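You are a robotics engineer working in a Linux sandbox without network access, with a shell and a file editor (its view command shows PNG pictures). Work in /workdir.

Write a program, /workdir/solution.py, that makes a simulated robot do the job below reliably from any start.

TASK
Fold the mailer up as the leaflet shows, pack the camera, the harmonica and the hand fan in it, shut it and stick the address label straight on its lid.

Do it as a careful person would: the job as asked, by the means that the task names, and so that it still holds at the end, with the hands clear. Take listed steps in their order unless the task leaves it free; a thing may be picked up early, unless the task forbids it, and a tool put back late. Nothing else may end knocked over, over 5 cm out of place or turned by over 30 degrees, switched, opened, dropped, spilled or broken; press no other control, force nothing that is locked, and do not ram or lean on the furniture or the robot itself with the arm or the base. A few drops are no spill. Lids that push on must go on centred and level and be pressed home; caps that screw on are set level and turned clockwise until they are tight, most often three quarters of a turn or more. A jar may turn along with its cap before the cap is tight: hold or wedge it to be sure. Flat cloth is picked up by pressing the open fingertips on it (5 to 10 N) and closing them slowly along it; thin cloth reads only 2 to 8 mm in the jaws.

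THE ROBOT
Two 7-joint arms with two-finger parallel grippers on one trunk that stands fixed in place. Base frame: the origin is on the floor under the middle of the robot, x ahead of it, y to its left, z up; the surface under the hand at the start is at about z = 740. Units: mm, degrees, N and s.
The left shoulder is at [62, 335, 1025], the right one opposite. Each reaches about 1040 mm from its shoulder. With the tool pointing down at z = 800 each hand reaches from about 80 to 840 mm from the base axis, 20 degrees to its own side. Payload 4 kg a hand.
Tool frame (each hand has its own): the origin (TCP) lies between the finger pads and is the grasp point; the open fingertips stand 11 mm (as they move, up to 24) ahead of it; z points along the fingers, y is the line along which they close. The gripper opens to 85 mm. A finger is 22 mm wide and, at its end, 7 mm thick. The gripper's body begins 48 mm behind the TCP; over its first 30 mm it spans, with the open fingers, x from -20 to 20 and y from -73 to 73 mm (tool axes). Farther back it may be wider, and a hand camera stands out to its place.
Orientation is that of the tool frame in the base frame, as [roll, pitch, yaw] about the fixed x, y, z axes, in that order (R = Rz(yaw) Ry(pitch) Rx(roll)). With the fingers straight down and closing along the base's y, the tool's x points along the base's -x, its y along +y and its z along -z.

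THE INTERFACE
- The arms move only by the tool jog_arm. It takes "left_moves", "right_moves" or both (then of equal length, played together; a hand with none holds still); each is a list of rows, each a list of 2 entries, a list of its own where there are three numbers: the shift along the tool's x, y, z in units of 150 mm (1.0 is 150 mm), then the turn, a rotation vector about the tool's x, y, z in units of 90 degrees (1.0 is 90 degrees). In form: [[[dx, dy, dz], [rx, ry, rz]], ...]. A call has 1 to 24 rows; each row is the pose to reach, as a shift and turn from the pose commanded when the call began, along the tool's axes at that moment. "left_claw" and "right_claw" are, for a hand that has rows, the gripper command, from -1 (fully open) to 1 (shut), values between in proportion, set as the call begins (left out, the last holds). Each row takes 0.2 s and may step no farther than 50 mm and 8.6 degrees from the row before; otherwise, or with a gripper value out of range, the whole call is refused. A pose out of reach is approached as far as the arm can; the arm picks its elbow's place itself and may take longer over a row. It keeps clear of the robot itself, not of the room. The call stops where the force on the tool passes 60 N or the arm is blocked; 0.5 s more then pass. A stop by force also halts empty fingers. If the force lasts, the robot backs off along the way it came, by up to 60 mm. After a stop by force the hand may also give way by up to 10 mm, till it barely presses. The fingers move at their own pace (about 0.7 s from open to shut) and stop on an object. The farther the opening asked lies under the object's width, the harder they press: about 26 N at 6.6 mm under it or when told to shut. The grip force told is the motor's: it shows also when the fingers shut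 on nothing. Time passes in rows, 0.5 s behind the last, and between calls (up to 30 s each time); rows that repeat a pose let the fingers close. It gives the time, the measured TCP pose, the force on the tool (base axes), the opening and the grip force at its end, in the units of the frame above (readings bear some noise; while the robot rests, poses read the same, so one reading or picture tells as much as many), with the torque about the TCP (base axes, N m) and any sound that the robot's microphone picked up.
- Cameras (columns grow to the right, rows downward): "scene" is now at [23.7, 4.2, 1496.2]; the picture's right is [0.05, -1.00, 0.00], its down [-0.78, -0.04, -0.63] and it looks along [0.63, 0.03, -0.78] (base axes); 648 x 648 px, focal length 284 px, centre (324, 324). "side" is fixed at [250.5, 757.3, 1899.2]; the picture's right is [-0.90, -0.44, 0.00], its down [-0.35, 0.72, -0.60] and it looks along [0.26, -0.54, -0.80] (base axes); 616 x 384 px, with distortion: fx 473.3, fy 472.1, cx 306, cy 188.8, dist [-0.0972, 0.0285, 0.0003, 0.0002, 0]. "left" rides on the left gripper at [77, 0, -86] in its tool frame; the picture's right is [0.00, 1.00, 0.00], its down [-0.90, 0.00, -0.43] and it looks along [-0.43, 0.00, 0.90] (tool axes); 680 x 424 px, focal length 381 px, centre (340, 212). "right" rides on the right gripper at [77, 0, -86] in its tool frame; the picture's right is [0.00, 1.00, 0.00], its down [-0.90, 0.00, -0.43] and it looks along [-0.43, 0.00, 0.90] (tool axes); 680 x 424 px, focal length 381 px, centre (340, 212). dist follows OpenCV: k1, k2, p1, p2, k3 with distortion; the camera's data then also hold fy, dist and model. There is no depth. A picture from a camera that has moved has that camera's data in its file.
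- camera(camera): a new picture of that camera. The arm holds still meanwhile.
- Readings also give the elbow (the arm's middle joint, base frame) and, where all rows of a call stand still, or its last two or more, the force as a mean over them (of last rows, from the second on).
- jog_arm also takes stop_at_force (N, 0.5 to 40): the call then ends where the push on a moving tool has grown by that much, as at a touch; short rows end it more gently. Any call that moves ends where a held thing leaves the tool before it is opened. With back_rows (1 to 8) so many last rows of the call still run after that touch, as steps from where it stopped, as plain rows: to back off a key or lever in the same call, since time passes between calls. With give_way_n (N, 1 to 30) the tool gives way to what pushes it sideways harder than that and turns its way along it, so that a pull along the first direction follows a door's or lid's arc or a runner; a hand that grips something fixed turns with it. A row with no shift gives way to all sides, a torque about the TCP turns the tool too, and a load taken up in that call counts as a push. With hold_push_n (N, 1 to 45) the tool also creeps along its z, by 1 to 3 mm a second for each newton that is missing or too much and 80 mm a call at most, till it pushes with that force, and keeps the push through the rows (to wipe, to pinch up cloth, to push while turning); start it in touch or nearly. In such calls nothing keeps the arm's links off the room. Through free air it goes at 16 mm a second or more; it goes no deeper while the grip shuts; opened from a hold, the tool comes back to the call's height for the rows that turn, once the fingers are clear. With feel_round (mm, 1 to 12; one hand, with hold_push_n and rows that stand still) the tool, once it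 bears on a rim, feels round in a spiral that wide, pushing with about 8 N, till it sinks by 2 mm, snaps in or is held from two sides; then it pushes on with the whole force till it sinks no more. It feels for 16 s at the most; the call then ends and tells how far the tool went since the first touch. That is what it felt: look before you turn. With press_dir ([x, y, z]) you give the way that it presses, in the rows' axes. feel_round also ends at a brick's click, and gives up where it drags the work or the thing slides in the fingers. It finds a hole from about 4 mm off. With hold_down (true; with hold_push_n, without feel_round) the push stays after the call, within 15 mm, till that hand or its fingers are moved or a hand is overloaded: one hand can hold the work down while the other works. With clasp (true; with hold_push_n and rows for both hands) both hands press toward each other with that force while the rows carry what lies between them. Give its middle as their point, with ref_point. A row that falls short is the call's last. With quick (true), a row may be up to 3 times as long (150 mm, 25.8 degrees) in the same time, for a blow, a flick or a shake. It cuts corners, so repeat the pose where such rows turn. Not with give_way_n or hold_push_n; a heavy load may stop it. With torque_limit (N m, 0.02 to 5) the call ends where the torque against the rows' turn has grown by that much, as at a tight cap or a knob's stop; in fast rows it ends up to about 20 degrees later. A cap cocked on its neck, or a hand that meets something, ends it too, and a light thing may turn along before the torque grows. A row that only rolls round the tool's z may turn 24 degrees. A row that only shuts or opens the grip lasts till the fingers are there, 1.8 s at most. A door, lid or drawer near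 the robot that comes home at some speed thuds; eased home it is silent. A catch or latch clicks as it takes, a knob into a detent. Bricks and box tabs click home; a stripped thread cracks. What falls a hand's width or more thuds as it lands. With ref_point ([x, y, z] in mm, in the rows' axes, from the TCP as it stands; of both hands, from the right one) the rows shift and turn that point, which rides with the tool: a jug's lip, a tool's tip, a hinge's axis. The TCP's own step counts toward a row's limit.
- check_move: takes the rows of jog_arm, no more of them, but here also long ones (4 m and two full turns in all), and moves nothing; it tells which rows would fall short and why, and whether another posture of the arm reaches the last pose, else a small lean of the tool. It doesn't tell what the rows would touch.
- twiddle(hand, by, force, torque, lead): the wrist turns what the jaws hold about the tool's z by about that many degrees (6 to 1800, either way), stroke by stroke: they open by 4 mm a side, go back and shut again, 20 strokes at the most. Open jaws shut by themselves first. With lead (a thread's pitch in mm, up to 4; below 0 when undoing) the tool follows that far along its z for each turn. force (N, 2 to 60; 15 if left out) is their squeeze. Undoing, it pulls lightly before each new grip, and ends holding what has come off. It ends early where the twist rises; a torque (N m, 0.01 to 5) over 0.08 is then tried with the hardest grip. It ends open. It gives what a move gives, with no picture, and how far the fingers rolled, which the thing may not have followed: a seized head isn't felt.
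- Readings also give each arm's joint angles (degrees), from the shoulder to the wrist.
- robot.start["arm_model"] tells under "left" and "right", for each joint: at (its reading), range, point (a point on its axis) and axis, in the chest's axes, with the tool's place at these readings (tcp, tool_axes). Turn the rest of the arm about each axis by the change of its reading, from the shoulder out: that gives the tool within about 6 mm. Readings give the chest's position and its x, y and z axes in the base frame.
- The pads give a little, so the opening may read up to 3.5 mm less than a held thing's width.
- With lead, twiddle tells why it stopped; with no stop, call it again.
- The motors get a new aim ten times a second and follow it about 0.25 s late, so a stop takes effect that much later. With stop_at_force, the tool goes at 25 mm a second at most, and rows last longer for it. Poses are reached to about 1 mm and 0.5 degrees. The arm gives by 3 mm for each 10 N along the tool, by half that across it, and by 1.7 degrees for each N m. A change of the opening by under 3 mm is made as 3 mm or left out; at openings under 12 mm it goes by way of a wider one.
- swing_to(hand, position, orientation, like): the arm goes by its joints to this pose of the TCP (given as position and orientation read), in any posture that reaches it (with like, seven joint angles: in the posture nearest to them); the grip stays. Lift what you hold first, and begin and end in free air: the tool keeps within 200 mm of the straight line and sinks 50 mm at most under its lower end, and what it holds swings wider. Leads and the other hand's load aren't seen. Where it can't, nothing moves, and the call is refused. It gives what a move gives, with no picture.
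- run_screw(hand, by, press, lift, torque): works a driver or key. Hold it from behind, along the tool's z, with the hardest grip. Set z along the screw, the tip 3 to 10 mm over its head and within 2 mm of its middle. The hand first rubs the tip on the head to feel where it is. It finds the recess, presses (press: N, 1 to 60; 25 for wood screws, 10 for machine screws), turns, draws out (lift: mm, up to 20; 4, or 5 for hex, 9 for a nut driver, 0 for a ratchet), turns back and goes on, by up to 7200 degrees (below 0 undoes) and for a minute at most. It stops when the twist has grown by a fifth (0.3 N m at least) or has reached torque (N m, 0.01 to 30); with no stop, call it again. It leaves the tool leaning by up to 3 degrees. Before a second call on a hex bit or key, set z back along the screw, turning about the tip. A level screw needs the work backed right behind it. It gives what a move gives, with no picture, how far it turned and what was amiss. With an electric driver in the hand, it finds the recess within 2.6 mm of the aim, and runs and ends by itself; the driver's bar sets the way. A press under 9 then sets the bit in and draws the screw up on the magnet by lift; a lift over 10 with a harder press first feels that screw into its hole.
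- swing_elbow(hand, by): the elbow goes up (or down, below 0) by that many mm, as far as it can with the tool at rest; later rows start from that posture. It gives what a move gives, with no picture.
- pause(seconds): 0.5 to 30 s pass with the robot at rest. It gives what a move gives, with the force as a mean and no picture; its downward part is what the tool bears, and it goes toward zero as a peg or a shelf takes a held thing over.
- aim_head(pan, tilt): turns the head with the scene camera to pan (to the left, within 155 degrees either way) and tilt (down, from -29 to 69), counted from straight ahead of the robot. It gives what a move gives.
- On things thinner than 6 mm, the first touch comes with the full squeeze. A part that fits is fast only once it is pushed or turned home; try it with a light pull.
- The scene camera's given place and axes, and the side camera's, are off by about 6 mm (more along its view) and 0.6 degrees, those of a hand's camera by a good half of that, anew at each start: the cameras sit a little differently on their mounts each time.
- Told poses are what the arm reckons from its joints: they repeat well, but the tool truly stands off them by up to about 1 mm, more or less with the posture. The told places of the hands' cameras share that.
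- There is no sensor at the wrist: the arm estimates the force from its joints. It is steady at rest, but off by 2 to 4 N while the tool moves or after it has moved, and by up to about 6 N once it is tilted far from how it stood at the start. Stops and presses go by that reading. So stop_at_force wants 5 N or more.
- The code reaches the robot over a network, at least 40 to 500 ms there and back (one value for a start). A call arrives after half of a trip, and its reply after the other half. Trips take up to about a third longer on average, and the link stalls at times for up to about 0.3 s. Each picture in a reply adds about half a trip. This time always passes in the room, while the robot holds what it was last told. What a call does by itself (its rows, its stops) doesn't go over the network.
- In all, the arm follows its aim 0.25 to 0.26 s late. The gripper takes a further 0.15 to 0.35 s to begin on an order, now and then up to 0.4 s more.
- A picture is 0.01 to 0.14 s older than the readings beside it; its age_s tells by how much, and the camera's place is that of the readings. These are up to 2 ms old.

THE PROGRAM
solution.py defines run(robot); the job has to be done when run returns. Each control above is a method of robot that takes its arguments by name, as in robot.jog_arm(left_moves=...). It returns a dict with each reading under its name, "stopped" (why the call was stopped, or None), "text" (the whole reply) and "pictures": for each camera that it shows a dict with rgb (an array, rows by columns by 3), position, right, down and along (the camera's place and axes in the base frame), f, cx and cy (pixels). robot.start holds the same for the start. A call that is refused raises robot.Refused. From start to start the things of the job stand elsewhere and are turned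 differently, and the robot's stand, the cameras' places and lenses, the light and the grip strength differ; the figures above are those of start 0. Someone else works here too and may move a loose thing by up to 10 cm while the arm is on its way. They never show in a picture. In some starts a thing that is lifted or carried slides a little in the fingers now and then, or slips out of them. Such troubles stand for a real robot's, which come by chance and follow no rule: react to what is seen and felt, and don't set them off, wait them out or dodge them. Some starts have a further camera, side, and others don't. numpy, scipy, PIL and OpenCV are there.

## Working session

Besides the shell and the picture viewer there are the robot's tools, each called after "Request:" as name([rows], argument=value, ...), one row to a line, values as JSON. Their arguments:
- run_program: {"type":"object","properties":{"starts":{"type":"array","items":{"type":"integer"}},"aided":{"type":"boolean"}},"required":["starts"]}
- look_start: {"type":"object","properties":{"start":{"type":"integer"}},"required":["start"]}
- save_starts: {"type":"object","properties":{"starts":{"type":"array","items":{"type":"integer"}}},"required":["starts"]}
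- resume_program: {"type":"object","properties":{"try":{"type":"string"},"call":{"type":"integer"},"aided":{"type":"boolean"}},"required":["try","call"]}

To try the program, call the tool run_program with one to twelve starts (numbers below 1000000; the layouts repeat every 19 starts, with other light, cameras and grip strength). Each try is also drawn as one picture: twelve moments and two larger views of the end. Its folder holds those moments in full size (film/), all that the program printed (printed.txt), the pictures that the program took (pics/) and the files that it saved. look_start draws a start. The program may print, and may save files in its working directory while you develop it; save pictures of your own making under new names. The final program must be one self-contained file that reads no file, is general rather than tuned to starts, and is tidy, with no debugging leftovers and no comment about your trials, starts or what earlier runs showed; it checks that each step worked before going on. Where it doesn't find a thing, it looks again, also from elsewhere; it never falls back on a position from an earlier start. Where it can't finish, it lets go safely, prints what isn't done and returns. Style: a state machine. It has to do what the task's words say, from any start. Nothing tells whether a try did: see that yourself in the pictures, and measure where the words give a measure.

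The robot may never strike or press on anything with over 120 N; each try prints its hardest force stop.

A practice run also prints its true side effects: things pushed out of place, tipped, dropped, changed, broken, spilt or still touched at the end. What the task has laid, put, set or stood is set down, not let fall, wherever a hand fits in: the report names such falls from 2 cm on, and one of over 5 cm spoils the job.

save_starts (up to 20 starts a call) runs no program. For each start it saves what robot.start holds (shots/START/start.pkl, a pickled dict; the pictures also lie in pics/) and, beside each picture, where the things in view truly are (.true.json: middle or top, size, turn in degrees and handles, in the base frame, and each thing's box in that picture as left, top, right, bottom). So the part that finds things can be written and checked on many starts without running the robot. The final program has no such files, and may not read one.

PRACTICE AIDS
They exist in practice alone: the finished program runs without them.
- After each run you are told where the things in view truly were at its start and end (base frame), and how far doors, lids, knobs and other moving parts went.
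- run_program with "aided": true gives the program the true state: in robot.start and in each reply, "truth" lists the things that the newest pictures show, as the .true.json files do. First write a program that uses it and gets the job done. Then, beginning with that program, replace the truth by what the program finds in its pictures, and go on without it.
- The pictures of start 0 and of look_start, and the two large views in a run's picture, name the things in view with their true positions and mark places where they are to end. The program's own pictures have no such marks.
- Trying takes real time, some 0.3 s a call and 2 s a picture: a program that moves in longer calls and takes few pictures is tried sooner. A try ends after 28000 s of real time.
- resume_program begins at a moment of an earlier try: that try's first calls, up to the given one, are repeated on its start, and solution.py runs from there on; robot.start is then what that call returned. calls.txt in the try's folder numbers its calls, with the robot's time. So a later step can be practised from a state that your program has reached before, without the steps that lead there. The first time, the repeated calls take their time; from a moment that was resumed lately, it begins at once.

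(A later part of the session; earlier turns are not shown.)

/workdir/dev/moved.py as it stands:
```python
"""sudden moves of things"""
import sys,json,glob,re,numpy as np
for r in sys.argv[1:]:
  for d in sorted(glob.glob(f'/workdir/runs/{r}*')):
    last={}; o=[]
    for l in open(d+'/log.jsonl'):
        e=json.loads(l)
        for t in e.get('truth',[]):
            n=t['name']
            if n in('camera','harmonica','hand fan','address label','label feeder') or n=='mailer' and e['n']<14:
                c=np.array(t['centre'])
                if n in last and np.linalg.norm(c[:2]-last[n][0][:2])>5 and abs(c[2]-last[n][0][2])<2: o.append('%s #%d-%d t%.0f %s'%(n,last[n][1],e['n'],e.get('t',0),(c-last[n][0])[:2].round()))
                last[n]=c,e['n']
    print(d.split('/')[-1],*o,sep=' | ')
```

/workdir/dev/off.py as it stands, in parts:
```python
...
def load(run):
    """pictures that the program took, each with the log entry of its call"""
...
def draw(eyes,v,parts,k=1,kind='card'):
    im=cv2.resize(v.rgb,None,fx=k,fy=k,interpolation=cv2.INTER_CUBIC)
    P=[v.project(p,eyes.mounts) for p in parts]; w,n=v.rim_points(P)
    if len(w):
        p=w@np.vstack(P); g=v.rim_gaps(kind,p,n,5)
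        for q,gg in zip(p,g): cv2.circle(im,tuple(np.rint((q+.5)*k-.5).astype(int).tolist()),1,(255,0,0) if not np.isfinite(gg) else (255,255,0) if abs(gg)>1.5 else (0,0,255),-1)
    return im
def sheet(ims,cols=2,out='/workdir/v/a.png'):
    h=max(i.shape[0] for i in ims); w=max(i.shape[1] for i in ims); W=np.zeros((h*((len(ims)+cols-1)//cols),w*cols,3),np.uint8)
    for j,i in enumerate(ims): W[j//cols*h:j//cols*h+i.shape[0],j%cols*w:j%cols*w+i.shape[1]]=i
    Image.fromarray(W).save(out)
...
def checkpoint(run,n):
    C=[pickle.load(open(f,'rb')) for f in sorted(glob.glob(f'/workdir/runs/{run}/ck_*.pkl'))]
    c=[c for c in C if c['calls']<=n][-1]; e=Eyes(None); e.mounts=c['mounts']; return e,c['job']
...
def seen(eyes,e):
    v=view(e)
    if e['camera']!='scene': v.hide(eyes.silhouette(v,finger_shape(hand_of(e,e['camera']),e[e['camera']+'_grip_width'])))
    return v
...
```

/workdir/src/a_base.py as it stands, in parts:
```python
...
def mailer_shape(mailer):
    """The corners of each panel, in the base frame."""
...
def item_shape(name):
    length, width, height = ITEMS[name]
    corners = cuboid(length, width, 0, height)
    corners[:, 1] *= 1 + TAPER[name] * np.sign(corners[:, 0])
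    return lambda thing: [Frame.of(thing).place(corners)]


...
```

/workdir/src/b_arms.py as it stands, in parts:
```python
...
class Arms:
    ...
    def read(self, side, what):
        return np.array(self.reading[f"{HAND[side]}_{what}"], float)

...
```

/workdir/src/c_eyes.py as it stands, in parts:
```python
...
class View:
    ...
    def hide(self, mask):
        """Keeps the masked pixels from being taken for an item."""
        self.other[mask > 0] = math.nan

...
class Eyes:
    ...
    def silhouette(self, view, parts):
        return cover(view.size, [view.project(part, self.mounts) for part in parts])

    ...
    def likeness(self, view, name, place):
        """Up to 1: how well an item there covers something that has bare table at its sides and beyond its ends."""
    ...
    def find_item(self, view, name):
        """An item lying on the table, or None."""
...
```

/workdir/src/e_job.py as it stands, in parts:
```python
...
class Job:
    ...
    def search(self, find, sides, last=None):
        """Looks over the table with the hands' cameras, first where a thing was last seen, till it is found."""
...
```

Request:
run_program(starts=[4,8,11,13,3,0], aided=true)

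```text
start 4: the program ran to its end; ended at 139 s after 83 calls; force stops 0; side effects: harmonica was let fall 3 cm into its place; picture: runs/075_start4/film.png
truly, at the start (base frame, mm): mailer middle [546.0, -128.0, 741.0], turned -42.0 degrees; camera middle [398.0, -498.0, 750.0], turned -142.0 degrees; mailer inside top [548.0, -125.0, 743.0], turned -42.0 degrees; harmonica middle [504.0, -377.0, 749.0], turned -69.0 degrees; hand fan middle [638.0, -416.0, 748.0], turned 122.0 degrees; address label middle [385.0, 234.0, 815.0], turned -102.0 degrees; mailer left inner wall middle [386.0, 14.0, 741.0], turned to 0.0 degrees (shut 90.0, open 0.0); mailer left wall top middle [414.0, -11.0, 741.0], turned to 0.0 degrees (shut 90.0, open 0.0); mailer left outer wall middle [443.0, -36.0, 741.0], turned to 0.0 degrees (shut 90.0, open 0.0); mailer left front ear middle [385.0, -115.0, 741.0], turned to -0.0 degrees (shut 90.0, open 0.0); mailer left back ear middle [514.0, 31.0, 741.0], turned to 0.0 degrees (shut 90.0, open 0.0); label feeder middle [422.0, 226.0, 777.0], turned -102.0 degrees; mailer left lid wing middle [588.0, 97.0, 741.0], turned to 0.0 degrees (shut 90.0, open 0.0); mailer right front ear middle [577.0, -286.0, 741.0], turned to -0.0 degrees (shut 90.0, open 0.0); mailer front wall middle [480.0, -201.0, 741.0], turned to 0.0 degrees (shut 90.0, open 0.0); mailer back wall middle [611.0, -54.0, 741.0], turned to -0.0 degrees (shut 90.0, open 0.0)
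truly, at the end (base frame, mm): mailer middle [546.0, -128.0, 741.0], turned -42.0 degrees; camera middle [398.0, -498.0, 750.0], turned -142.0 degrees; mailer inside top [548.0, -125.0, 743.0], turned -42.0 degrees; harmonica middle [477.0, -408.0, 754.0], turned -75.0 degrees; hand fan middle [638.0, -416.0, 748.0], turned 122.0 degrees; address label middle [385.0, 234.0, 815.0], turned -102.0 degrees; label feeder middle [422.0, 226.0, 777.0], turned -102.0 degrees; mailer left lid wing middle [588.0, 97.0, 741.0], turned to 0.0 degrees (shut 90.0, open 0.0); mailer left back ear middle [514.0, 31.0, 741.0], turned to 0.0 degrees (shut 90.0, open 0.0); mailer right front ear middle [577.0, -286.0, 741.0], turned to -0.0 degrees (shut 90.0, open 0.0); mailer left wall top middle [414.0, -11.0, 741.0], turned to 0.0 degrees (shut 90.0, open 0.0); mailer left outer wall middle [443.0, -36.0, 741.0], turned to 0.0 degrees (shut 90.0, open 0.0); mailer front wall middle [480.0, -201.0, 741.0], turned to 0.0 degrees (shut 90.0, open 0.0); mailer left inner wall middle [386.0, 14.0, 741.0], turned to 0.0 degrees (shut 90.0, open 0.0); mailer lid middle [676.0, 19.0, 741.0], turned to -0.0 degrees (shut 90.0, open 0.0); mailer back wall middle [611.0, -54.0, 741.0], turned to -0.0 degrees (shut 90.0, open 0.0)
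truly, parts that move: mailer left inner wall turns from 90 (shut) to 0 (open) degrees: 0 at the start, 0 to 0 on the way, 0 at the end; mailer left wall top turns from 90 (shut) to 0 (open) degrees: 0 at the start, 0 to 0 on the way, 0 at the end; mailer left outer wall turns from 90 (shut) to 0 (open) degrees: 0 at the start, 0 to 0 on the way, 0 at the end; mailer left front ear turns from 90 (shut) to 0 (open) degrees: -0 at the start, -0 to -0 on the way, -0 at the end; mailer left back ear turns from 90 (shut) to 0 (open) degrees: 0 at the start, 0 to 0 on the way, 0 at the end; mailer left lid wing turns from 90 (shut) to 0 (open) degrees: 0 at the start, 0 to 0 on the way, 0 at the end; mailer right front ear turns from 90 (shut) to 0 (open) degrees: -0 at the start, -0 to -0 on the way, -0 at the end; mailer front wall turns from 90 (shut) to 0 (open) degrees: 0 at the start, 0 to 0 on the way, 0 at the end
  #83 [548 -128 48.3] err 2 0 0
Stopped because the harmonica was not found. Not done: make room, raise the front wall, raise the back wall, set the front wall up
FAILS ['make room: stopped in row 5 (right hand): the held thing left the tool; the comma', 'make room: the harmonica was not found', 'make room: the harmonica was not found']

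start 8: the program ran to its end; ended at 817 s after 426 calls; force stops 1, the hardest at 60 N; side effects: return label is still touched; picture: runs/075_start8/film.png
truly, at the start (base frame, mm): mailer middle [397.0, -11.0, 741.0], turned -65.0 degrees; camera middle [352.0, -453.0, 750.0], turned -124.0 degrees; mailer inside top [401.0, -9.0, 743.0], turned -65.0 degrees; harmonica middle [587.0, -250.0, 749.0], turned -118.0 degrees; hand fan middle [596.0, -421.0, 748.0], turned 126.0 degrees; address label middle [353.0, 381.0, 815.0], turned -118.0 degrees; mailer lid middle [574.0, 73.0, 741.0], turned to -0.0 degrees (shut 90.0, open 0.0); mailer back wall middle [486.0, 31.0, 741.0], turned to -0.0 degrees (shut 90.0, open 0.0); mailer left lid wing middle [524.0, 179.0, 741.0], turned to 0.0 degrees (shut 90.0, open 0.0); mailer tuck flap middle [658.0, 113.0, 741.0], turned to -0.0 degrees (shut 90.0, open 0.0); mailer left back ear middle [430.0, 147.0, 741.0], turned to 0.0 degrees (shut 90.0, open 0.0); mailer right lid wing middle [625.0, -34.0, 741.0], turned to 0.0 degrees (shut 90.0, open 0.0); mailer right back ear middle [540.0, -86.0, 741.0], turned to 0.0 degrees (shut 90.0, open 0.0); mailer left outer wall middle [338.0, 113.0, 741.0], turned to 0.0 degrees (shut 90.0, open 0.0); mailer left wall top middle [321.0, 148.0, 741.0], turned to 0.0 degrees (shut 90.0, open 0.0); mailer right outer wall middle [456.0, -136.0, 741.0], turned to 0.0 degrees (shut 90.0, open 0.0)
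truly, at the end (base frame, mm): mailer middle [463.0, 10.0, 741.0], turned -90.0 degrees; camera middle [456.0, 37.0, 753.0], turned 2.0 degrees; mailer inside top [467.0, 10.0, 743.0], turned -90.0 degrees; harmonica middle [462.0, -23.0, 752.0], turned 1.0 degrees; hand fan middle [452.0, 11.0, 771.0], turned 91.0 degrees; address label middle [465.0, 20.0, 810.0], turned -99.0 degrees; mailer lid middle [463.0, 10.0, 808.0], turned to 91.5 degrees (shut 90.0, open 0.0); mailer back wall middle [526.0, 11.0, 776.0], turned to 90.6 degrees (shut 90.0, open 0.0); mailer left wall top middle [462.0, 110.0, 811.0], turned to 89.5 degrees (shut 90.0, open 0.0); mailer left lid wing middle [463.0, 100.0, 782.0], turned to 93.6 degrees (shut 90.0, open 0.0); mailer right wall top middle [463.0, -90.0, 811.0], turned to 90.2 degrees (shut 90.0, open 0.0); mailer right lid wing middle [464.0, -80.0, 782.0], turned to 94.9 degrees (shut 90.0, open 0.0); mailer left inner wall middle [462.0, 106.0, 777.0], turned to 89.9 degrees (shut 90.0, open 0.0); mailer right back ear middle [498.0, -90.0, 774.0], turned to 89.6 degrees (shut 90.0, open 0.0); mailer left outer wall middle [462.0, 114.0, 776.0], turned to 89.6 degrees (shut 90.0, open 0.0); mailer left front ear middle [426.0, 110.0, 775.0], turned to 89.6 degrees (shut 90.0, open 0.0)
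truly, parts that move: mailer lid turns from 90 (shut) to 0 (open) degrees: -0 at the start, -15.6 to 91.5 on the way, 91.5 at the end; mailer back wall turns from 90 (shut) to 0 (open) degrees: -0 at the start, -0 to 91.1 on the way, 90.6 at the end; mailer left lid wing turns from 90 (shut) to 0 (open) degrees: 0 at the start, -1.2 to 167.5 on the way, 93.6 at the end; mailer tuck flap turns from 90 (shut) to 0 (open) degrees: -0 at the start, -0.6 to 111.7 on the way, 88.1 at the end; mailer left back ear turns from 90 (shut) to 0 (open) degrees: 0 at the start, -4.1 to 90 on the way, 89.6 at the end; mailer right lid wing turns from 90 (shut) to 0 (open) degrees: 0 at the start, 0 to 169.7 on the way, 94.9 at the end; mailer right back ear turns from 90 (shut) to 0 (open) degrees: 0 at the start, -4.1 to 90 on the way, 89.6 at the end; mailer left outer wall turns from 90 (shut) to 0 (open) degrees: 0 at the start, 0 to 90.4 on the way, 89.6 at the end
stick the label on #421 t797
Traceback (most recent call last):
  File "solution.py", line 1551, in run
    try: _run(robot)
         ~~~~^^^^^^^
  File "solution.py", line 1468, in run
    action(job, *arguments)
    ~~~~~~^^^^^^^^^^^^^^^^^
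  File "solution.py", line 1530, in f
    try: return action(job,*a)
                ~~~~~~^^^^^^^^
  File "solution.py", line 1405, in stick_label
    del self.holding[LEFT]
        ~~~~~~~~~~~~^^^^^^
KeyError: 1

FAILS ['raise the front wall: stopped in row 10 (right hand): the force on the tool passed its limit', 'pack the camera: the camera is not in the fingers', 'stick the label on: the label is not straight']

start 11: the program ran to its end; ended at 825 s after 402 calls; force stops 0; side effects: none; picture: runs/075_start11/film.png
truly, at the start (base frame, mm): mailer middle [554.0, 13.0, 741.0], turned -41.0 degrees; camera middle [572.0, -248.0, 750.0], turned -179.0 degrees; mailer inside top [557.0, 16.0, 743.0], turned -41.0 degrees; harmonica middle [621.0, -343.0, 749.0], turned 55.0 degrees; hand fan middle [741.0, -315.0, 748.0], turned 103.0 degrees; address label middle [663.0, 395.0, 815.0], turned -109.0 degrees; mailer left back ear middle [521.0, 171.0, 741.0], turned to 0.0 degrees (shut 90.0, open 0.0); mailer left outer wall middle [450.0, 103.0, 741.0], turned to 0.0 degrees (shut 90.0, open 0.0); mailer left wall top middle [421.0, 128.0, 741.0], turned to 0.0 degrees (shut 90.0, open 0.0); mailer left lid wing middle [594.0, 238.0, 741.0], turned to 0.0 degrees (shut 90.0, open 0.0); mailer back wall middle [619.0, 87.0, 741.0], turned to -0.0 degrees (shut 90.0, open 0.0); mailer left inner wall middle [393.0, 153.0, 741.0], turned to 0.0 degrees (shut 90.0, open 0.0); mailer right front ear middle [587.0, -145.0, 741.0], turned to -0.0 degrees (shut 90.0, open 0.0); mailer lid middle [682.0, 160.0, 741.0], turned to -0.0 degrees (shut 90.0, open 0.0); mailer front wall middle [490.0, -61.0, 741.0], turned to 0.0 degrees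 (shut 90.0, open 0.0); mailer left front ear middle [393.0, 24.0, 741.0], turned to -0.0 degrees (shut 90.0, open 0.0)
truly, at the end (base frame, mm): mailer middle [466.0, 14.0, 741.0], turned -91.0 degrees; camera middle [459.0, 39.0, 753.0], turned 180.0 degrees; mailer inside top [470.0, 14.0, 743.0], turned -91.0 degrees; harmonica middle [462.0, -21.0, 752.0], turned 179.0 degrees; hand fan middle [455.0, 16.0, 771.0], turned 89.0 degrees; address label middle [476.0, 23.0, 810.0], turned -93.0 degrees; mailer left wall top middle [468.0, 114.0, 810.0], turned to 92.1 degrees (shut 90.0, open 0.0); mailer right wall top middle [464.0, -86.0, 811.0], turned to 89.2 degrees (shut 90.0, open 0.0); mailer left lid wing middle [468.0, 105.0, 782.0], turned to 92.1 degrees (shut 90.0, open 0.0); mailer left outer wall middle [468.0, 117.0, 776.0], turned to 89.6 degrees (shut 90.0, open 0.0); mailer right outer wall middle [464.0, -90.0, 776.0], turned to 89.6 degrees (shut 90.0, open 0.0); mailer right lid wing middle [465.0, -76.0, 782.0], turned to 94.0 degrees (shut 90.0, open 0.0); mailer left front ear middle [432.0, 115.0, 775.0], turned to 89.6 degrees (shut 90.0, open 0.0); mailer right front ear middle [428.0, -86.0, 775.0], turned to 89.6 degrees (shut 90.0, open 0.0); mailer left inner wall middle [468.0, 110.0, 776.0], turned to 87.3 degrees (shut 90.0, open 0.0); mailer right inner wall middle [464.0, -82.0, 777.0], turned to 90.2 degrees (shut 90.0, open 0.0)
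truly, parts that move: mailer left back ear turns from 90 (shut) to 0 (open) degrees: 0 at the start, -2.5 to 90 on the way, 89.6 at the end; mailer left outer wall turns from 90 (shut) to 0 (open) degrees: 0 at the start, 0 to 90.4 on the way, 89.6 at the end; mailer left wall top turns from 90 (shut) to 0 (open) degrees: 0 at the start, -1.1 to 99.1 on the way, 92.1 at the end; mailer left lid wing turns from 90 (shut) to 0 (open) degrees: 0 at the start, 0 to 169.3 on the way, 92.1 at the end; mailer back wall turns from 90 (shut) to 0 (open) degrees: -0 at the start, -0 to 91.1 on the way, 90.7 at the end; mailer left inner wall turns from 90 (shut) to 0 (open) degrees: 0 at the start, 0 to 107.3 on the way, 87.3 at the end; mailer right front ear turns from 90 (shut) to 0 (open) degrees: -0 at the start, -77.7 to 169.1 on the way, 89.6 at the end; mailer lid turns from 90 (shut) to 0 (open) degrees: -0 at the start, -16.7 to 91.4 on the way, 91.4 at the end
stick the label on #381 t772
  #399 [466 13 -1.0] err 0 -1 -0 LfE=84(90) RfE=84(90) LbE=83 RbE=84 Lwing=97(92)
FAILS ['pack the harmonica: the fingers came down on the harmonica']

start 13: the program ran to its end; ended at 848 s after 478 calls; force stops 0; side effects: none; picture: runs/075_start13/film.png
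truly, at the start (base frame, mm): mailer middle [505.0, -29.0, 741.0], turned -90.0 degrees; camera middle [814.0, -415.0, 750.0], turned 115.0 degrees; mailer inside top [509.0, -29.0, 743.0], turned -90.0 degrees; harmonica middle [621.0, -341.0, 749.0], turned -19.0 degrees; hand fan middle [853.0, -231.0, 748.0], turned -142.0 degrees; address label middle [713.0, 365.0, 815.0], turned -94.0 degrees; mailer right inner wall middle [504.0, -242.0, 741.0], turned to 0.0 degrees (shut 90.0, open 0.0); mailer left outer wall middle [506.0, 109.0, 741.0], turned to 0.0 degrees (shut 90.0, open 0.0); mailer right wall top middle [504.0, -205.0, 741.0], turned to 0.0 degrees (shut 90.0, open 0.0); mailer left wall top middle [506.0, 147.0, 741.0], turned to 0.0 degrees (shut 90.0, open 0.0); mailer left inner wall middle [507.0, 184.0, 741.0], turned to 0.0 degrees (shut 90.0, open 0.0); mailer left back ear middle [603.0, 99.0, 741.0], turned to 0.0 degrees (shut 90.0, open 0.0); mailer right outer wall middle [505.0, -167.0, 741.0], turned to 0.0 degrees (shut 90.0, open 0.0); mailer right front ear middle [407.0, -157.0, 741.0], turned to -0.0 degrees (shut 90.0, open 0.0); mailer left front ear middle [409.0, 100.0, 741.0], turned to -0.0 degrees (shut 90.0, open 0.0); mailer right back ear middle [602.0, -159.0, 741.0], turned to 0.0 degrees (shut 90.0, open 0.0)
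truly, at the end (base frame, mm): mailer middle [482.0, 9.0, 741.0], turned -91.0 degrees; camera middle [479.0, 35.0, 753.0], turned -180.0 degrees; mailer inside top [486.0, 9.0, 743.0], turned -91.0 degrees; harmonica middle [485.0, -25.0, 752.0], turned 0.0 degrees; hand fan middle [853.0, -231.0, 748.0], turned -142.0 degrees; address label middle [713.0, 365.0, 815.0], turned -94.0 degrees; mailer right lid wing middle [558.0, -110.0, 872.0], turned to 5.1 degrees (shut 90.0, open 0.0); mailer left lid wing middle [564.0, 126.0, 872.0], turned to 0.9 degrees (shut 90.0, open 0.0); mailer tuck flap middle [585.0, 8.0, 961.0], turned to -0.4 degrees (shut 90.0, open 0.0); mailer right wall top middle [480.0, -91.0, 811.0], turned to 89.4 degrees (shut 90.0, open 0.0); mailer left wall top middle [483.0, 109.0, 810.0], turned to 91.7 degrees (shut 90.0, open 0.0); mailer right outer wall middle [480.0, -94.0, 776.0], turned to 89.6 degrees (shut 90.0, open 0.0); mailer left outer wall middle [483.0, 113.0, 776.0], turned to 89.6 degrees (shut 90.0, open 0.0); mailer right front ear middle [445.0, -90.0, 775.0], turned to 89.6 degrees (shut 90.0, open 0.0); mailer right inner wall middle [480.0, -87.0, 777.0], turned to 90.0 degrees (shut 90.0, open 0.0); mailer left front ear middle [448.0, 110.0, 775.0], turned to 89.6 degrees (shut 90.0, open 0.0)
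truly, parts that move: mailer right inner wall turns from 90 (shut) to 0 (open) degrees: 0 at the start, -0.1 to 104.8 on the way, 90 at the end; mailer left outer wall turns from 90 (shut) to 0 (open) degrees: 0 at the start, 0 to 90.4 on the way, 89.6 at the end; mailer right wall top turns from 90 (shut) to 0 (open) degrees: 0 at the start, 0 to 98.9 on the way, 89.4 at the end; mailer left wall top turns from 90 (shut) to 0 (open) degrees: 0 at the start, -1.1 to 98.5 on the way, 91.7 at the end; mailer left inner wall turns from 90 (shut) to 0 (open) degrees: 0 at the start, 0 to 106.4 on the way, 87.7 at the end; mailer left back ear turns from 90 (shut) to 0 (open) degrees: 0 at the start, -2.1 to 90 on the way, 89.6 at the end; mailer right outer wall turns from 90 (shut) to 0 (open) degrees: 0 at the start, 0 to 90.4 on the way, 89.6 at the end; mailer right front ear turns from 90 (shut) to 0 (open) degrees: -0 at the start, -78.6 to 168.7 on the way, 89.6 at the end
  #478 [483 9 -0.4] err 1 -0 1 front=73 lid=-16 RfE=85(90) LbE=84 Rwing=5
Stopped because the hand fan does not stay where it was seen. Not done: pack the hand fan, fold the right wing, fold the left wing
FAILS ['pack the hand fan: the hand fan does not stay where it was seen', 'pack the hand fan: the hand fan does not stay where it was seen', 'pack the hand fan: the hand fan does not stay where it was seen']

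start 3: the program ran to its end; ended at 266 s after 105 calls; force stops 0; side effects: none; picture: runs/075_start3/film.png
truly, at the start (base frame, mm): mailer middle [524.0, -70.0, 741.0], turned -113.0 degrees; camera middle [361.0, -322.0, 750.0], turned 7.0 degrees; mailer inside top [528.0, -72.0, 743.0], turned -113.0 degrees; harmonica middle [659.0, -388.0, 749.0], turned 107.0 degrees; hand fan middle [545.0, -408.0, 748.0], turned -126.0 degrees; address label middle [560.0, 243.0, 815.0], turned -72.0 degrees; mailer right inner wall middle [440.0, -266.0, 741.0], turned to 0.0 degrees (shut 90.0, open 0.0); mailer right back ear middle [562.0, -227.0, 741.0], turned to 0.0 degrees (shut 90.0, open 0.0); mailer right lid wing middle [657.0, -257.0, 741.0], turned to 0.0 degrees (shut 90.0, open 0.0); mailer right wall top middle [454.0, -232.0, 741.0], turned to 0.0 degrees (shut 90.0, open 0.0); mailer left outer wall middle [579.0, 56.0, 741.0], turned to 0.0 degrees (shut 90.0, open 0.0); mailer left wall top middle [594.0, 91.0, 741.0], turned to 0.0 degrees (shut 90.0, open 0.0); mailer left front ear middle [486.0, 86.0, 741.0], turned to -0.0 degrees (shut 90.0, open 0.0); mailer right outer wall middle [469.0, -197.0, 741.0], turned to 0.0 degrees (shut 90.0, open 0.0); mailer front wall middle [434.0, -32.0, 741.0], turned to 0.0 degrees (shut 90.0, open 0.0); mailer left back ear middle [664.0, 9.0, 741.0], turned to 0.0 degrees (shut 90.0, open 0.0)
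truly, at the end (base frame, mm): mailer middle [524.0, -70.0, 741.0], turned -113.0 degrees; camera middle [361.0, -322.0, 750.0], turned 7.0 degrees; mailer inside top [528.0, -72.0, 743.0], turned -113.0 degrees; harmonica middle [659.0, -388.0, 749.0], turned 107.0 degrees; hand fan middle [545.0, -408.0, 748.0], turned -126.0 degrees; address label middle [560.0, 243.0, 815.0], turned -72.0 degrees; label feeder middle [596.0, 255.0, 777.0], turned -72.0 degrees; mailer right inner wall middle [440.0, -266.0, 741.0], turned to 0.0 degrees (shut 90.0, open 0.0); mailer left front ear middle [486.0, 86.0, 741.0], turned to -0.0 degrees (shut 90.0, open 0.0); mailer right wall top middle [454.0, -232.0, 741.0], turned to 0.0 degrees (shut 90.0, open 0.0); mailer right back ear middle [562.0, -227.0, 741.0], turned to 0.0 degrees (shut 90.0, open 0.0); mailer right outer wall middle [469.0, -197.0, 741.0], turned to 0.0 degrees (shut 90.0, open 0.0); mailer left inner wall middle [609.0, 125.0, 741.0], turned to 0.0 degrees (shut 90.0, open 0.0); mailer left wall top middle [594.0, 91.0, 741.0], turned to 0.0 degrees (shut 90.0, open 0.0); mailer left outer wall middle [579.0, 56.0, 741.0], turned to 0.0 degrees (shut 90.0, open 0.0); mailer right lid wing middle [657.0, -257.0, 741.0], turned to 0.0 degrees (shut 90.0, open 0.0)
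truly, parts that move: mailer right inner wall turns from 90 (shut) to 0 (open) degrees: 0 at the start, 0 to 0 on the way, 0 at the end; mailer right back ear turns from 90 (shut) to 0 (open) degrees: 0 at the start, 0 to 0 on the way, 0 at the end; mailer right lid wing turns from 90 (shut) to 0 (open) degrees: 0 at the start, 0 to 0 on the way, 0 at the end; mailer right wall top turns from 90 (shut) to 0 (open) degrees: 0 at the start, 0 to 0 on the way, 0 at the end; mailer left outer wall turns from 90 (shut) to 0 (open) degrees: 0 at the start, 0 to 0 on the way, 0 at the end; mailer left wall top turns from 90 (shut) to 0 (open) degrees: 0 at the start, 0 to 0 on the way, 0 at the end; mailer left front ear turns from 90 (shut) to 0 (open) degrees: -0 at the start, -0 to -0 on the way, -0 at the end; mailer right outer wall turns from 90 (shut) to 0 (open) degrees: 0 at the start, 0 to 0 on the way, 0 at the end
  #105 [524 -69 -23.4] err -0 1 -0
Stopped because the camera does not stay where it was seen. Not done: make room, raise the front wall, raise the back wall, set th
FAILS ['make room: the camera does not stay where it was seen', 'make room: the camera does not stay where it was seen', 'make room: the camera does not stay where it was seen']

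start 0: the program ran to its end; ended at 840 s after 392 calls; force stops 0; side effects: return label is still touched; picture: runs/075_start0/film.png
truly, at the start (base frame, mm): mailer middle [420.0, -34.0, 741.0], turned -83.0 degrees; camera middle [588.0, -354.0, 750.0], turned -36.0 degrees; mailer inside top [424.0, -34.0, 743.0], turned -83.0 degrees; harmonica middle [422.0, -371.0, 749.0], turned 90.0 degrees; hand fan middle [750.0, -205.0, 748.0], turned -110.0 degrees; address label middle [480.0, 370.0, 815.0], turned -102.0 degrees; mailer right inner wall middle [447.0, -246.0, 741.0], turned to 0.0 degrees (shut 90.0, open 0.0); mailer left outer wall middle [403.0, 103.0, 741.0], turned to 0.0 degrees (shut 90.0, open 0.0); mailer left back ear middle [500.0, 106.0, 741.0], turned to 0.0 degrees (shut 90.0, open 0.0); mailer left wall top middle [398.0, 140.0, 741.0], turned to 0.0 degrees (shut 90.0, open 0.0); mailer right wall top middle [443.0, -209.0, 741.0], turned to 0.0 degrees (shut 90.0, open 0.0); mailer left inner wall middle [393.0, 177.0, 741.0], turned to 0.0 degrees (shut 90.0, open 0.0); mailer back wall middle [518.0, -22.0, 741.0], turned to -0.0 degrees (shut 90.0, open 0.0); mailer left front ear middle [307.0, 81.0, 741.0], turned to -0.0 degrees (shut 90.0, open 0.0); mailer right back ear middle [533.0, -150.0, 741.0], turned to 0.0 degrees (shut 90.0, open 0.0); mailer left lid wing middle [600.0, 108.0, 741.0], turned to 0.0 degrees (shut 90.0, open 0.0)
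truly, at the end (base frame, mm): mailer middle [462.0, 9.0, 741.0], turned -90.0 degrees; mailer inside top [466.0, 9.0, 743.0], turned -90.0 degrees; harmonica middle [463.0, -26.0, 752.0], turned -179.0 degrees; hand fan middle [452.0, 7.0, 771.0], turned -88.0 degrees; address label middle [467.0, 18.0, 810.0], turned -97.0 degrees; mailer lid middle [463.0, 9.0, 808.0], turned to 91.3 degrees (shut 90.0, open 0.0); mailer back wall middle [526.0, 10.0, 776.0], turned to 90.8 degrees (shut 90.0, open 0.0); mailer left wall top middle [461.0, 109.0, 810.0], turned to 91.3 degrees (shut 90.0, open 0.0); mailer left lid wing middle [462.0, 99.0, 782.0], turned to 95.4 degrees (shut 90.0, open 0.0); mailer right wall top middle [463.0, -91.0, 811.0], turned to 89.1 degrees (shut 90.0, open 0.0); mailer left inner wall middle [461.0, 106.0, 776.0], turned to 88.1 degrees (shut 90.0, open 0.0); mailer right lid wing middle [464.0, -81.0, 782.0], turned to 93.6 degrees (shut 90.0, open 0.0); mailer left outer wall middle [461.0, 113.0, 776.0], turned to 89.6 degrees (shut 90.0, open 0.0); mailer left front ear middle [426.0, 109.0, 775.0], turned to 89.6 degrees (shut 90.0, open 0.0); mailer right back ear middle [498.0, -91.0, 774.0], turned to 89.6 degrees (shut 90.0, open 0.0); mailer right inner wall middle [463.0, -87.0, 777.0], turned to 90.3 degrees (shut 90.0, open 0.0)
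truly, parts that move: mailer right inner wall turns from 90 (shut) to 0 (open) degrees: 0 at the start, -0.3 to 100.6 on the way, 90.3 at the end; mailer left outer wall turns from 90 (shut) to 0 (open) degrees: 0 at the start, 0 to 90.4 on the way, 89.6 at the end; mailer left back ear turns from 90 (shut) to 0 (open) degrees: 0 at the start, -2.9 to 90 on the way, 89.6 at the end; mailer left wall top turns from 90 (shut) to 0 (open) degrees: 0 at the start, -1.1 to 98.7 on the way, 91.3 at the end; mailer right wall top turns from 90 (shut) to 0 (open) degrees: 0 at the start, -0.2 to 99 on the way, 89.1 at the end; mailer left inner wall turns from 90 (shut) to 0 (open) degrees: 0 at the start, -0.1 to 108.5 on the way, 88.1 at the end; mailer back wall turns from 90 (shut) to 0 (open) degrees: -0 at the start, -0 to 91.1 on the way, 90.8 at the end; mailer left front ear turns from 90 (shut) to 0 (open) degrees: -0 at the start, -78.5 to 167.9 on the way, 89.6 at the end
stick the label on #387 t818
Traceback (most recent call last):
  File "solution.py", line 1551, in run
    try: _run(robot)
         ~~~~^^^^^^^
  File "solution.py", line 1468, in run
    action(job, *arguments)
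    ~~~~~~^^^^^^^^^^^^^^^^^
  File "solution.py", line 1530, in f
    try: return action(job,*a)
                ~~~~~~^^^^^^^^
  File "solution.py", line 1405, in stick_label
    del self.holding[LEFT]
        ~~~~~~~~~~~~^^^^^^
KeyError: 1

FAILS ['stick the label on: the label is not straight']
```

```bash
cd /workdir; cat > dev/st.sh <<'E'
#!/bin/bash
# st.sh RUN "state prefix" count names [offset]
d=$(ls -d /workdir/runs/$1* | head -1); n=$(grep -a "^$2" $d/out.txt | head -1 | sed 's/.*#\([0-9]*\).*/\1/'); n=$((n+${5:-0}))
python3 /workdir/dev/lg.py $1 $((n+1)) $((n+$3)) "$4" | sed 's/address label/lab/; s/; the commanded.*//; s/ jog / /'
E
chmod +x dev/st.sh; for s in 8 11 0; do echo == $s; dev/st.sh 075_start$s "stick the" 9 "address label" -3; python3 - <<E
import pickle,glob
c=[c for c in (pickle.load(open(f,'rb')) for f in sorted(glob.glob('/workdir/runs/075_start$s/ck_*.pkl'))) if c['state'].startswith('stick')][0]; print({k:round(v,1) for k,v in c['job']['hold'].items()})
E
done; python3 dev/moved.py 075
```

```text
== 8
392 L(10 25 200) w0.3 f(2 0 0) R(-20 -213 300) w0.0 f(-1 4 -1) M(1 -0 1 -1) lab(11 5 157 -90) 
395 L(6 26 174) w0.3 f(3 0 -1) M(1 -0 1 -1) lab(25 2 137 -95) 
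396 L(-15 26 114) w0.3 f(2 -0 -0) M(1 -0 1 -1) lab(2 2 95 -90) 
397 L(-15 26 107) w0.3 f(3 -0 1) M(1 -0 1 -1) lab(1 2 91 -90) 
398 R(32 -40 107) w0.0 f(-1 1 0) M(1 -0 1 -1) lab(1 2 91 -90) 
399 R(33 -7 75) w0.0 f(-0 3 4) M(1 -0 1 -1) lab(1 2 91 -90) 
400 L(-15 26 107) w11.9 f(3 -2 1) M(1 -0 1 -1) lab(1 1 91 -89) 
{'along': np.float64(40.7), 'across': np.float64(25.7), 'slant': np.float64(122.0)}
== 11
379 L(10 24 199) w0.3 f(-0 2 1) M(-0 2 1 0) lab(10 5 158 -91) 
382 L(10 33 166) w0.3 f(-1 -0 -0) M(-0 2 1 0) lab(26 9 131 -95) 
383 L(-7 33 105) w0.3 f(-0 2 0) M(-0 2 1 0) lab(8 8 92 -90) 
384 L(-7 33 103) w0.3 f(-0 2 2) M(-0 2 1 0) lab(8 8 90 -90) 
385 L(-7 33 103) w0.3 f(-1 -0 0) R(32 -41 107) w0.0 f(-1 -0 0) M(-0 2 1 0) lab(8 9 91 -89) 
386 R(33 -9 74) w0.0 f(-1 -1 4) M(-0 2 1 0) lab(8 9 90 -89) 
387 L(-7 33 102) w12.0 f(-1 -0 0) M(-0 2 1 0) lab(9 9 90 -89) 
{'along': np.float64(32.2), 'across': np.float64(32.9), 'slant': np.float64(140.4)}
== 0
358 L(10 23 200) w0.5 f(-0 4 -3) M(-1 1 1 -1) lab(9 -5 166 -91) 
361 L(7 25 171) w0.5 f(-2 2 -3) M(-1 1 1 -1) lab(25 3 136 -95) 
362 L(-12 25 112) w0.5 f(-3 0 -2) M(-1 1 1 -1) lab(5 4 95 -90) 
363 L(-12 26 105) w0.5 f(-2 2 -2) M(-1 1 1 -1) lab(3 4 91 -90) 
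364 R(32 -39 107) w0.0 f(2 -0 -1) M(-1 1 1 -1) lab(3 4 91 -90) 
365 R(33 -8 75) w0.0 f(-0 -1 3) M(-1 1 1 -1) lab(3 4 91 -90) 
366 L(-12 25 105) w12.0 f(-2 1 -3) M(-1 1 1 -1) lab(3 4 91 -90) 
{'along': np.float64(37.9), 'across': np.float64(25.3), 'slant': np.float64(114.9)}
075_start0 | camera #321-322 t676 [8. 1.] | harmonica #321-322 t676 [8. 1.] | hand fan #321-322 t676 [7. 1.]
075_start11 | harmonica #263-264 t539 [-16.  55.] | camera #343-344 t689 [10.  3.] | harmonica #343-344 t689 [9. 3.] | hand fan #343-344 t689 [10.  3.] | camera #362-363 t731 [-6.  0.] | harmonica #362-363 t731 [-6.  0.] | hand fan #362-363 t731 [-6.  1.]
075_start13
075_start3
075_start4
075_start8 | camera #257-258 t495 [-24. -28.] | camera #258-259 t497 [-38. -43.] | camera #356-357 t670 [9. 2.] | harmonica #356-357 t670 [8. 2.] | hand fan #356-357 t670 [8. 2.] | camera #375-376 t705 [-7.  0.] | harmonica #375-376 t705 [-6.  0.] | hand fan #375-376 t705 [-7.  0.]
```

```bash
cd /workdir && grep -a -B1 -A1 TROUBLE runs/075_start{4,8,11}/out.txt | cut -c6-150; echo; dev/st.sh 075_start4 "make room" 9 harmonica,"hand fan"; echo; dev/st.sh 075_start8 "make room" 24 harmonica,"hand fan",front;  echo; dev/st.sh 075_start8 "pack the cam" 7 camera; echo;  dev/st.sh 075_start11 "pack the har" 6 harmonica
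```

```text
075_start4/out.txt-make room #12 t35
075_start4/out.txt:  TROUBLE #18 stopped in row 5 (right hand): the held thing left the tool; the commanded pose is now the measured one
075_start4/out.txt-  #25 [548 -127 48.3] err 2 1 0
075_start4/out.txt-make room #25 t53
075_start4/out.txt:  TROUBLE #48 the harmonica was not found
075_start4/out.txt-  #54 [547 -128 48.3] err 1 0 0
075_start4/out.txt-make room #54 t96
075_start4/out.txt:  TROUBLE #77 the harmonica was not found
075_start4/out.txt-  #83 [548 -128 48.3] err 2 0 0

075_start8/out.txt-raise the front wall #22 t52
075_start8/out.txt:  TROUBLE #29 stopped in row 10 (right hand): the force on the tool passed its limit at 60 N (the readings are from after the 
075_start8/out.txt-  #36 [401 -9 24.5] err 1 -0 1

075_start8/out.txt-pack the camera #255 t488
075_start8/out.txt:  TROUBLE #260 the camera is not in the fingers
075_start8/out.txt-  #267 [463 8 0.1] err -0 0 0 lid=-13 LbE=85 Rwing=5

075_start8/out.txt-  #412 [462 11 0.5] err -1 1 0 lid=86 LbE=84 Lwing=94 Rwing=95
075_start8/out.txt:  TROUBLE #415 the label is not straight
075_start8/out.txt-  #421 [463 11 0.5] err -0 1 1 lid=86 LbE=84 Rwing=95

075_start11/out.txt-pack the harmonica #261 t530
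075_start11/out.txt:  TROUBLE #265 the fingers came down on the harmonica
075_start11/out.txt-  #271 [461 10 -0.3] err 0 -1 -0 lid=-17 LfE=84(90) RfE=85(90) LbE=85 RbE=85

13 R(-196 -100 128) w85.2 f(-0 0 1) M(-2 1 1 -0) harmonica(-216 -134 9 -117) hand fan(-156 -260 8 74) 
15 R(-215 -136 40) w64.4 f(1 -1 2) M(-2 1 1 -0) harmonica(-216 -134 9 -117) hand fan(-156 -260 8 74) 
16 R(-215 -136 8) w64.4 f(-0 1 1) M(-2 1 1 -0) harmonica(-216 -134 9 -117) hand fan(-156 -260 8 74) 
17 R(-215 -136 2) w28.0 f(0 1 1) M(-2 1 1 -0) harmonica(-214 -134 9 -117) hand fan(-156 -260 8 74) 
18 R(-254 -191 38) w0.0 f(0 0 2) M(-2 1 1 -0) harmonica(-257 -134 14 -123) hand fan(-156 -260 8 74) stopped in row 5 (right hand): the held thing left the tool
19 L(182 225 378) w0.0 f(1 3 -2) M(-2 1 1 -0) harmonica(-257 -134 14 -123) hand fan(-156 -260 8 74) 
20 R(-254 -191 38) w30.0 f(-1 -1 1) M(-2 1 1 -0) harmonica(-257 -134 14 -123) hand fan(-156 -260 8 74) 
21 R(-254 -191 108) w30.0 f(-0 1 1) M(-2 1 1 -0) harmonica(-257 -134 14 -123) hand fan(-156 -260 8 74) 

13 R(100 -276 130) w85.3 f(-1 -0 1) M(0 1 1 -0) harmonica(69 -297 9 -143) hand fan(4 -455 8 101) 
15 R(68 -298 41) w64.5 f(0 -0 0) M(0 1 1 -0) front=0 harmonica(69 -297 9 -143) hand fan(4 -455 8 101) 
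16 R(68 -298 9) w64.5 f(-2 0 -1) M(0 1 1 -0) front=0 harmonica(69 -297 9 -143) hand fan(4 -455 8 101) 
17 R(68 -298 3) w28.1 f(-2 -0 -1) M(0 1 1 -0) front=0 harmonica(69 -298 9 -144) hand fan(4 -455 8 101) 
18 R(100 -438 38) w28.1 f(0 1 -0) M(0 1 1 -0) harmonica(102 -438 45 -144) hand fan(4 -455 8 101) 
19 R(101 -438 18) w28.1 f(1 1 -1) M(0 1 1 -0) harmonica(102 -438 24 -144) hand fan(4 -455 8 101) 
20 R(100 -438 3) w28.1 f(0 -1 -1) M(0 1 1 -0) harmonica(102 -438 9 -144) hand fan(4 -455 8 101) stopped in row 5 (right hand): the force on the tool changed by as much as was asked
21 R(100 -438 8) w58.1 f(1 -1 -1) M(0 1 1 -0) harmonica(102 -438 9 -144) hand fan(4 -455 8 101) 
22 R(100 -439 108) w58.1 f(2 0 2) M(0 1 1 -0) harmonica(102 -438 9 -144) hand fan(4 -455 8 101) 
23 L(-118 35 47) w38.1 f(-1 3 -1) R(35 19 41) w0.0 f(0 3 -1) M(0 1 1 -0) front=0 harmonica(102 -438 9 -144) hand fan(4 -455 8 101) 
25 L(-118 35 47) w38.1 f(-0 0 -1) M(0 1 1 -0) front=0 harmonica(102 -438 9 -144) hand fan(4 -455 8 101) 
26 R(35 20 5) w0.0 f(-8 -1 35) M(0 1 1 -0) front=0 harmonica(102 -438 9 -144) hand fan(4 -455 8 101) 
27 R(35 20 5) w0.0 f(2 2 33) M(0 1 1 -0) front=-0 harmonica(102 -438 9 -144) hand fan(4 -455 8 101) 
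28 L(-119 35 2) w38.9 f(-3 5 9) M(0 1 1 -0) front=-0 harmonica(102 -438 9 -144) hand fan(4 -455 8 101) 
29 L(-111 34 2) w48.3 f(-1 3 1) R(36 20 7) w3.2 f(-0 4 7) M(5 1 1 -1) front=0 harmonica(102 -438 9 -144) hand fan(4 -455 8 101) stopped in row 10 (right hand): the force on the tool passed its limit at 60 N (the readings are from after the stop)
30 L(-117 35 71) w37.5 f(-1 2 -1) R(36 19 6) w0.0 f(2 3 1) M(4 1 1 -1) front=0 harmonica(102 -438 9 -144) hand fan(4 -455 8 101) 
31 R(35 -28 57) w0.0 f(-1 4 -2) M(4 1 1 -1) front=0 harmonica(102 -438 9 -144) hand fan(4 -455 8 101) 
32 L(71 204 300) w0.0 f(0 -1 0) R(-108 -176 299) w0.0 f(1 3 -1) M(4 1 1 -1) harmonica(102 -438 9 -144) hand fan(4 -455 8 101) 
33 R(-115 -183 300) w0.0 f(0 1 -4) M(4 1 1 -1) harmonica(102 -438 9 -144) hand fan(4 -455 8 101) 

256 R(-84 -428 130) w85.3 f(-1 2 1) M(0 -0 1 -0) camera(-111 -461 10 -124) 
258 R(-115 -468 44) w85.3 f(0 1 0) M(0 -0 1 -0) camera(-135 -489 10 -124) 
259 R(-114 -468 12) w85.3 f(2 0 1) M(0 -0 1 -0) camera(-173 -532 10 -124) 
260 R(-114 -468 -0) w0.0 f(-1 -0 3) M(0 -0 1 -0) camera(-173 -532 10 -124) 
261 L(-25 261 354) w0.0 f(3 -1 1) M(0 -0 1 -0) camera(-173 -532 10 -124) 
262 R(-115 -468 -0) w30.0 f(-1 1 1) M(0 -0 1 -0) camera(-173 -532 10 -124) 

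262 L(-26 215 300) w0.0 f(-0 2 -1) R(183 -321 128) w85.1 f(-1 1 0) M(-1 1 1 0) harmonica(161 -352 9 55) 
264 R(161 -353 40) w64.4 f(-1 0 -0) M(-1 1 1 0) harmonica(145 -297 9 57) 
265 R(161 -354 18) w64.4 f(-1 1 2) M(-1 1 1 0) harmonica(145 -297 9 57) stopped in row 4 (right hand): the force on the tool changed by as much as was asked
266 L(-27 260 354) w0.0 f(1 0 1) M(-1 1 1 0) harmonica(145 -296 9 57) 
267 R(161 -354 88) w64.4 f(-1 -0 -0) M(-1 1 1 0) harmonica(145 -296 9 57) 
```

```bash
cd /workdir && for r in 071_start2 071_start7 071_start10 071_start16 075_start0 075_start11 075_start13; do echo == $r; dev/st.sh $r "raise the front" 7 front 3 | head -4; done; dev/st.sh 075_start8 "raise the front" 10 front 16; grep -a "^29 " runs/075_start8/calls.txt;  python3 - <<'E'
import json
for l in open('/workdir/runs/075_start8/log.jsonl'):
    e=json.loads(l)
    if e['n'] in(28,29) and e['control']!='look': print(e['stopped'],e['left_joint angles'],e['right_joint angles'],e['left_elbow'],e['right_elbow'],e['left_moment'],e['right_moment'])
E
```

```text
== 071_start2
15 M(-0 -1 1 -0) front=0 
16 R(34 21 5) w0.0 f(-3 -4 42) M(-0 -1 1 -0) front=0 
17 R(34 21 5) w0.0 f(2 0 40) M(-0 -1 1 -0) front=0 
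18 L(-117 35 0) w38.0 f(-1 2 5) M(-0 -1 1 -0) front=-0 
== 071_start7
19 M(0 0 1 -0) front=0 
20 R(35 20 5) w0.0 f(4 -10 29) M(0 0 1 -0) front=0 
21 R(35 20 5) w0.0 f(1 -1 26) M(0 0 1 -0) front=0 
22 L(-118 34 1) w38.8 f(-2 -1 10) M(0 0 1 -0) front=0 
== 071_start10
17 M(-0 -1 1 -0) front=0 
18 R(36 20 5) w0.0 f(-2 -8 33) M(-0 -0 1 -0) front=0 
19 R(36 20 5) w0.0 f(2 -1 30) M(-0 -0 1 -0) front=0 
20 L(-119 34 2) w38.3 f(-0 1 12) M(-0 -0 1 -0) front=0 
== 071_start16
15 M(1 -1 1 0) front=0 
16 R(35 20 5) w0.0 f(-9 -7 27) M(1 -1 1 0) front=0 
17 R(36 20 5) w0.0 f(4 1 22) M(1 -1 1 0) front=0 
18 L(-118 34 2) w37.9 f(-2 2 8) M(1 -1 1 0) front=0 
== 075_start0
18 R(32 20 5) w0.0 f(-5 -6 39) M(-2 1 1 -1) front=0 
19 R(32 20 5) w0.0 f(3 1 37) M(-2 1 1 -1) front=0 
20 L(-118 35 -0) w38.5 f(0 -0 8) M(-2 1 1 -1) front=-0 
21 L(-110 36 6) w39.5 f(-13 1 -1) R(34 19 5) w0.0 f(4 0 36) M(1 1 1 -1) front=6 
== 075_start11
17 M(1 2 1 -0) front=0 
18 L(34 -20 5) w0.0 f(-0 10 29) M(1 2 1 -0) front=0 
19 L(34 -20 5) w0.0 f(2 -0 25) M(1 2 1 -0) front=0 
20 R(-118 -35 2) w38.1 f(-1 0 9) M(1 2 1 -0) front=-0 
== 075_start13
23 R(36 20 5) w0.0 f(-6 -5 33) M(-2 1 1 -0) front=0 
24 R(35 20 5) w0.0 f(4 2 29) M(-2 1 1 -0) front=0 
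25 L(-118 34 -0) w38.1 f(-0 2 3) M(-2 1 1 -0) front=-0 
26 L(-112 35 5) w39.9 f(-13 1 -3) M(0 1 1 -1) front=5 
39 L(-118 35 48) w38.1 f(-2 3 -4) M(-1 1 1 -1) front=0 
40 R(35 19 5) w0.0 f(-7 -3 36) M(-1 1 1 -1) front=0 
41 R(35 19 5) w0.8 f(2 2 33) M(-1 1 1 -1) front=0 
42 L(-119 35 1) w38.3 f(-1 3 6) M(-1 1 1 -1) front=0 
43 L(-111 34 8) w40.5 f(-13 0 -1) R(35 19 5) w0.8 f(4 2 33) M(-1 1 1 -1) front=5 
44 L(-95 35 48) w40.0 f(-13 4 2) M(0 0 1 -1) front=41 
45 L(-118 35 39) w38.1 f(1 3 -3) M(0 0 1 -1) front=15 
46 L(-119 35 43) w59.9 f(1 3 -3) M(0 0 1 -1) front=15 
47 L(-66 35 47) w60.5 f(-5 -1 -2) M(0 0 1 -1) front=63 
48 L(-64 35 43) w2.7 f(-2 1 4) M(0 0 1 -1) front=89 
29 67.3 s jog_arm
None [63.1, 39.8, -1.4, 111.6, 14.6, 29.5, -12.3] [-10.1, 65.9, -46.7, 99.1, -0.8, 31.6, 10.5] [187.0, 91.9, 1348.2] [434.9, -404.0, 1201.2] [-0.26, -0.15, -0.22] [-0.21, -0.19, 0.31]
stopped in row 10 (right hand): the force on the tool passed its limit at 60 N (the readings are from after the stop); the commanded pose is now the measured one [60.6, 39.9, -2.4, 111.7, 14.6, 28.9, -10.1] [-10.0, 65.6, -46.7, 99.1, -1.0, 31.7, 10.3] [197.1, 97.9, 1347.9] [434.1, -403.0, 1202.9] [-0.45, -0.34, -0.07] [-0.21, -0.26, 0.33]
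```

```bash
cd /workdir && cat dev/t_item.py; python3 - <<'E'
exec(open('/workdir/dev/off.py').read())
ims=[]
for run,name,a,b in (('075_start13','hand fan',0,0),('075_start3','camera',0,0),('075_start4','harmonica',26,40)):
    out=open(f'/workdir/runs/{run}/out.txt').read(); 
    if not a: a=int(re.search(('pack the hand fan' if '13' in run else 'make room')+r' #(\d+)',out)[1]); b=a+12
    cams,L=load(run); e,job=checkpoint(run,a); print(run,{k:np.round(list(v.values())).tolist() for k,v in job['items'].items()})
    k=0
    for c in cams:
        if a<c['n']<=b and c['camera']=='right':
            v=seen(e,c); v.hide(e.silhouette(v,mailer_shape(job['mailer'])))
            T=[t for t in c['truth'] if t['name']==name]; r=e.find_item(v,name)
            tp={'x':T[0]['centre'][0],'y':T[0]['centre'][1],'yaw':T[0]['yaw']} if T else None
            print(c['n'],r and np.round(list(r.values())),'true like',tp and round(e.likeness(v,name,tp),2))
            if k<2 and tp: ims.append(draw(e,v,item_shape(name)(tp),1,'item')); k+=1
sheet(ims,2)
E
```

```text
exec(open('/workdir/dev/off.py').read())
run,name,a,b=sys.argv[1]+'*',sys.argv[2],int(sys.argv[3]),int(sys.argv[4])
cams,L=load(run); ims=[]
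for e in cams:
    if a<=e['n']<=b:
        eyes,job=checkpoint(run,e['n']); v=seen(eyes,e); it=eyes.find_item(v,name); print(e['n'],it and np.round(list(it.values()),1))
        t=[t for t in e.get('truth',[]) if t['name']==name]
        p={'x':t[0]['centre'][0],'y':t[0]['centre'][1],'yaw':t[0]['yaw']} if t else it or job['items'][name]; print('   ',p,eyes.likeness(v,name,p))
        if len(ims)<4: ims+=[draw(eyes,v,item_shape(name)(p),kind='item'),np.dstack([np.nan_to_num(v.other,nan=.5)*255]*3).astype('u1')]
sheet(ims)
075_start13 {'harmonica': [622.0, -342.0, -19.0], 'camera': [817.0, -422.0, -65.0], 'hand fan': [854.0, -231.0, 218.0]}
276 None true like 0.0
279 None true like 0.0
281 None true like -0.08
283 None true like 0.46
285 None true like 0.0
075_start3 {'harmonica': [656.0, -387.0, -73.0], 'hand fan': [544.0, -408.0, 234.0], 'camera': [363.0, -321.0, 7.0]}
18 None true like 0.72
21 [ 361. -322.    7.] true like 0.86
23 None true like 0.72
26 [ 361. -321.    7.] true like 0.86
28 None true like 0.72
075_start4 {'camera': [404.0, -501.0, 37.0], 'harmonica': [505.0, -377.0, -69.0], 'hand fan': [639.0, -417.0, 122.0]}
27 None true like 0.57
29 None true like 0.69
31 None true like 0.6
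33 None true like 0.0
35 None true like 0.48
37 None true like 0.54
39 None true like 0.0
```

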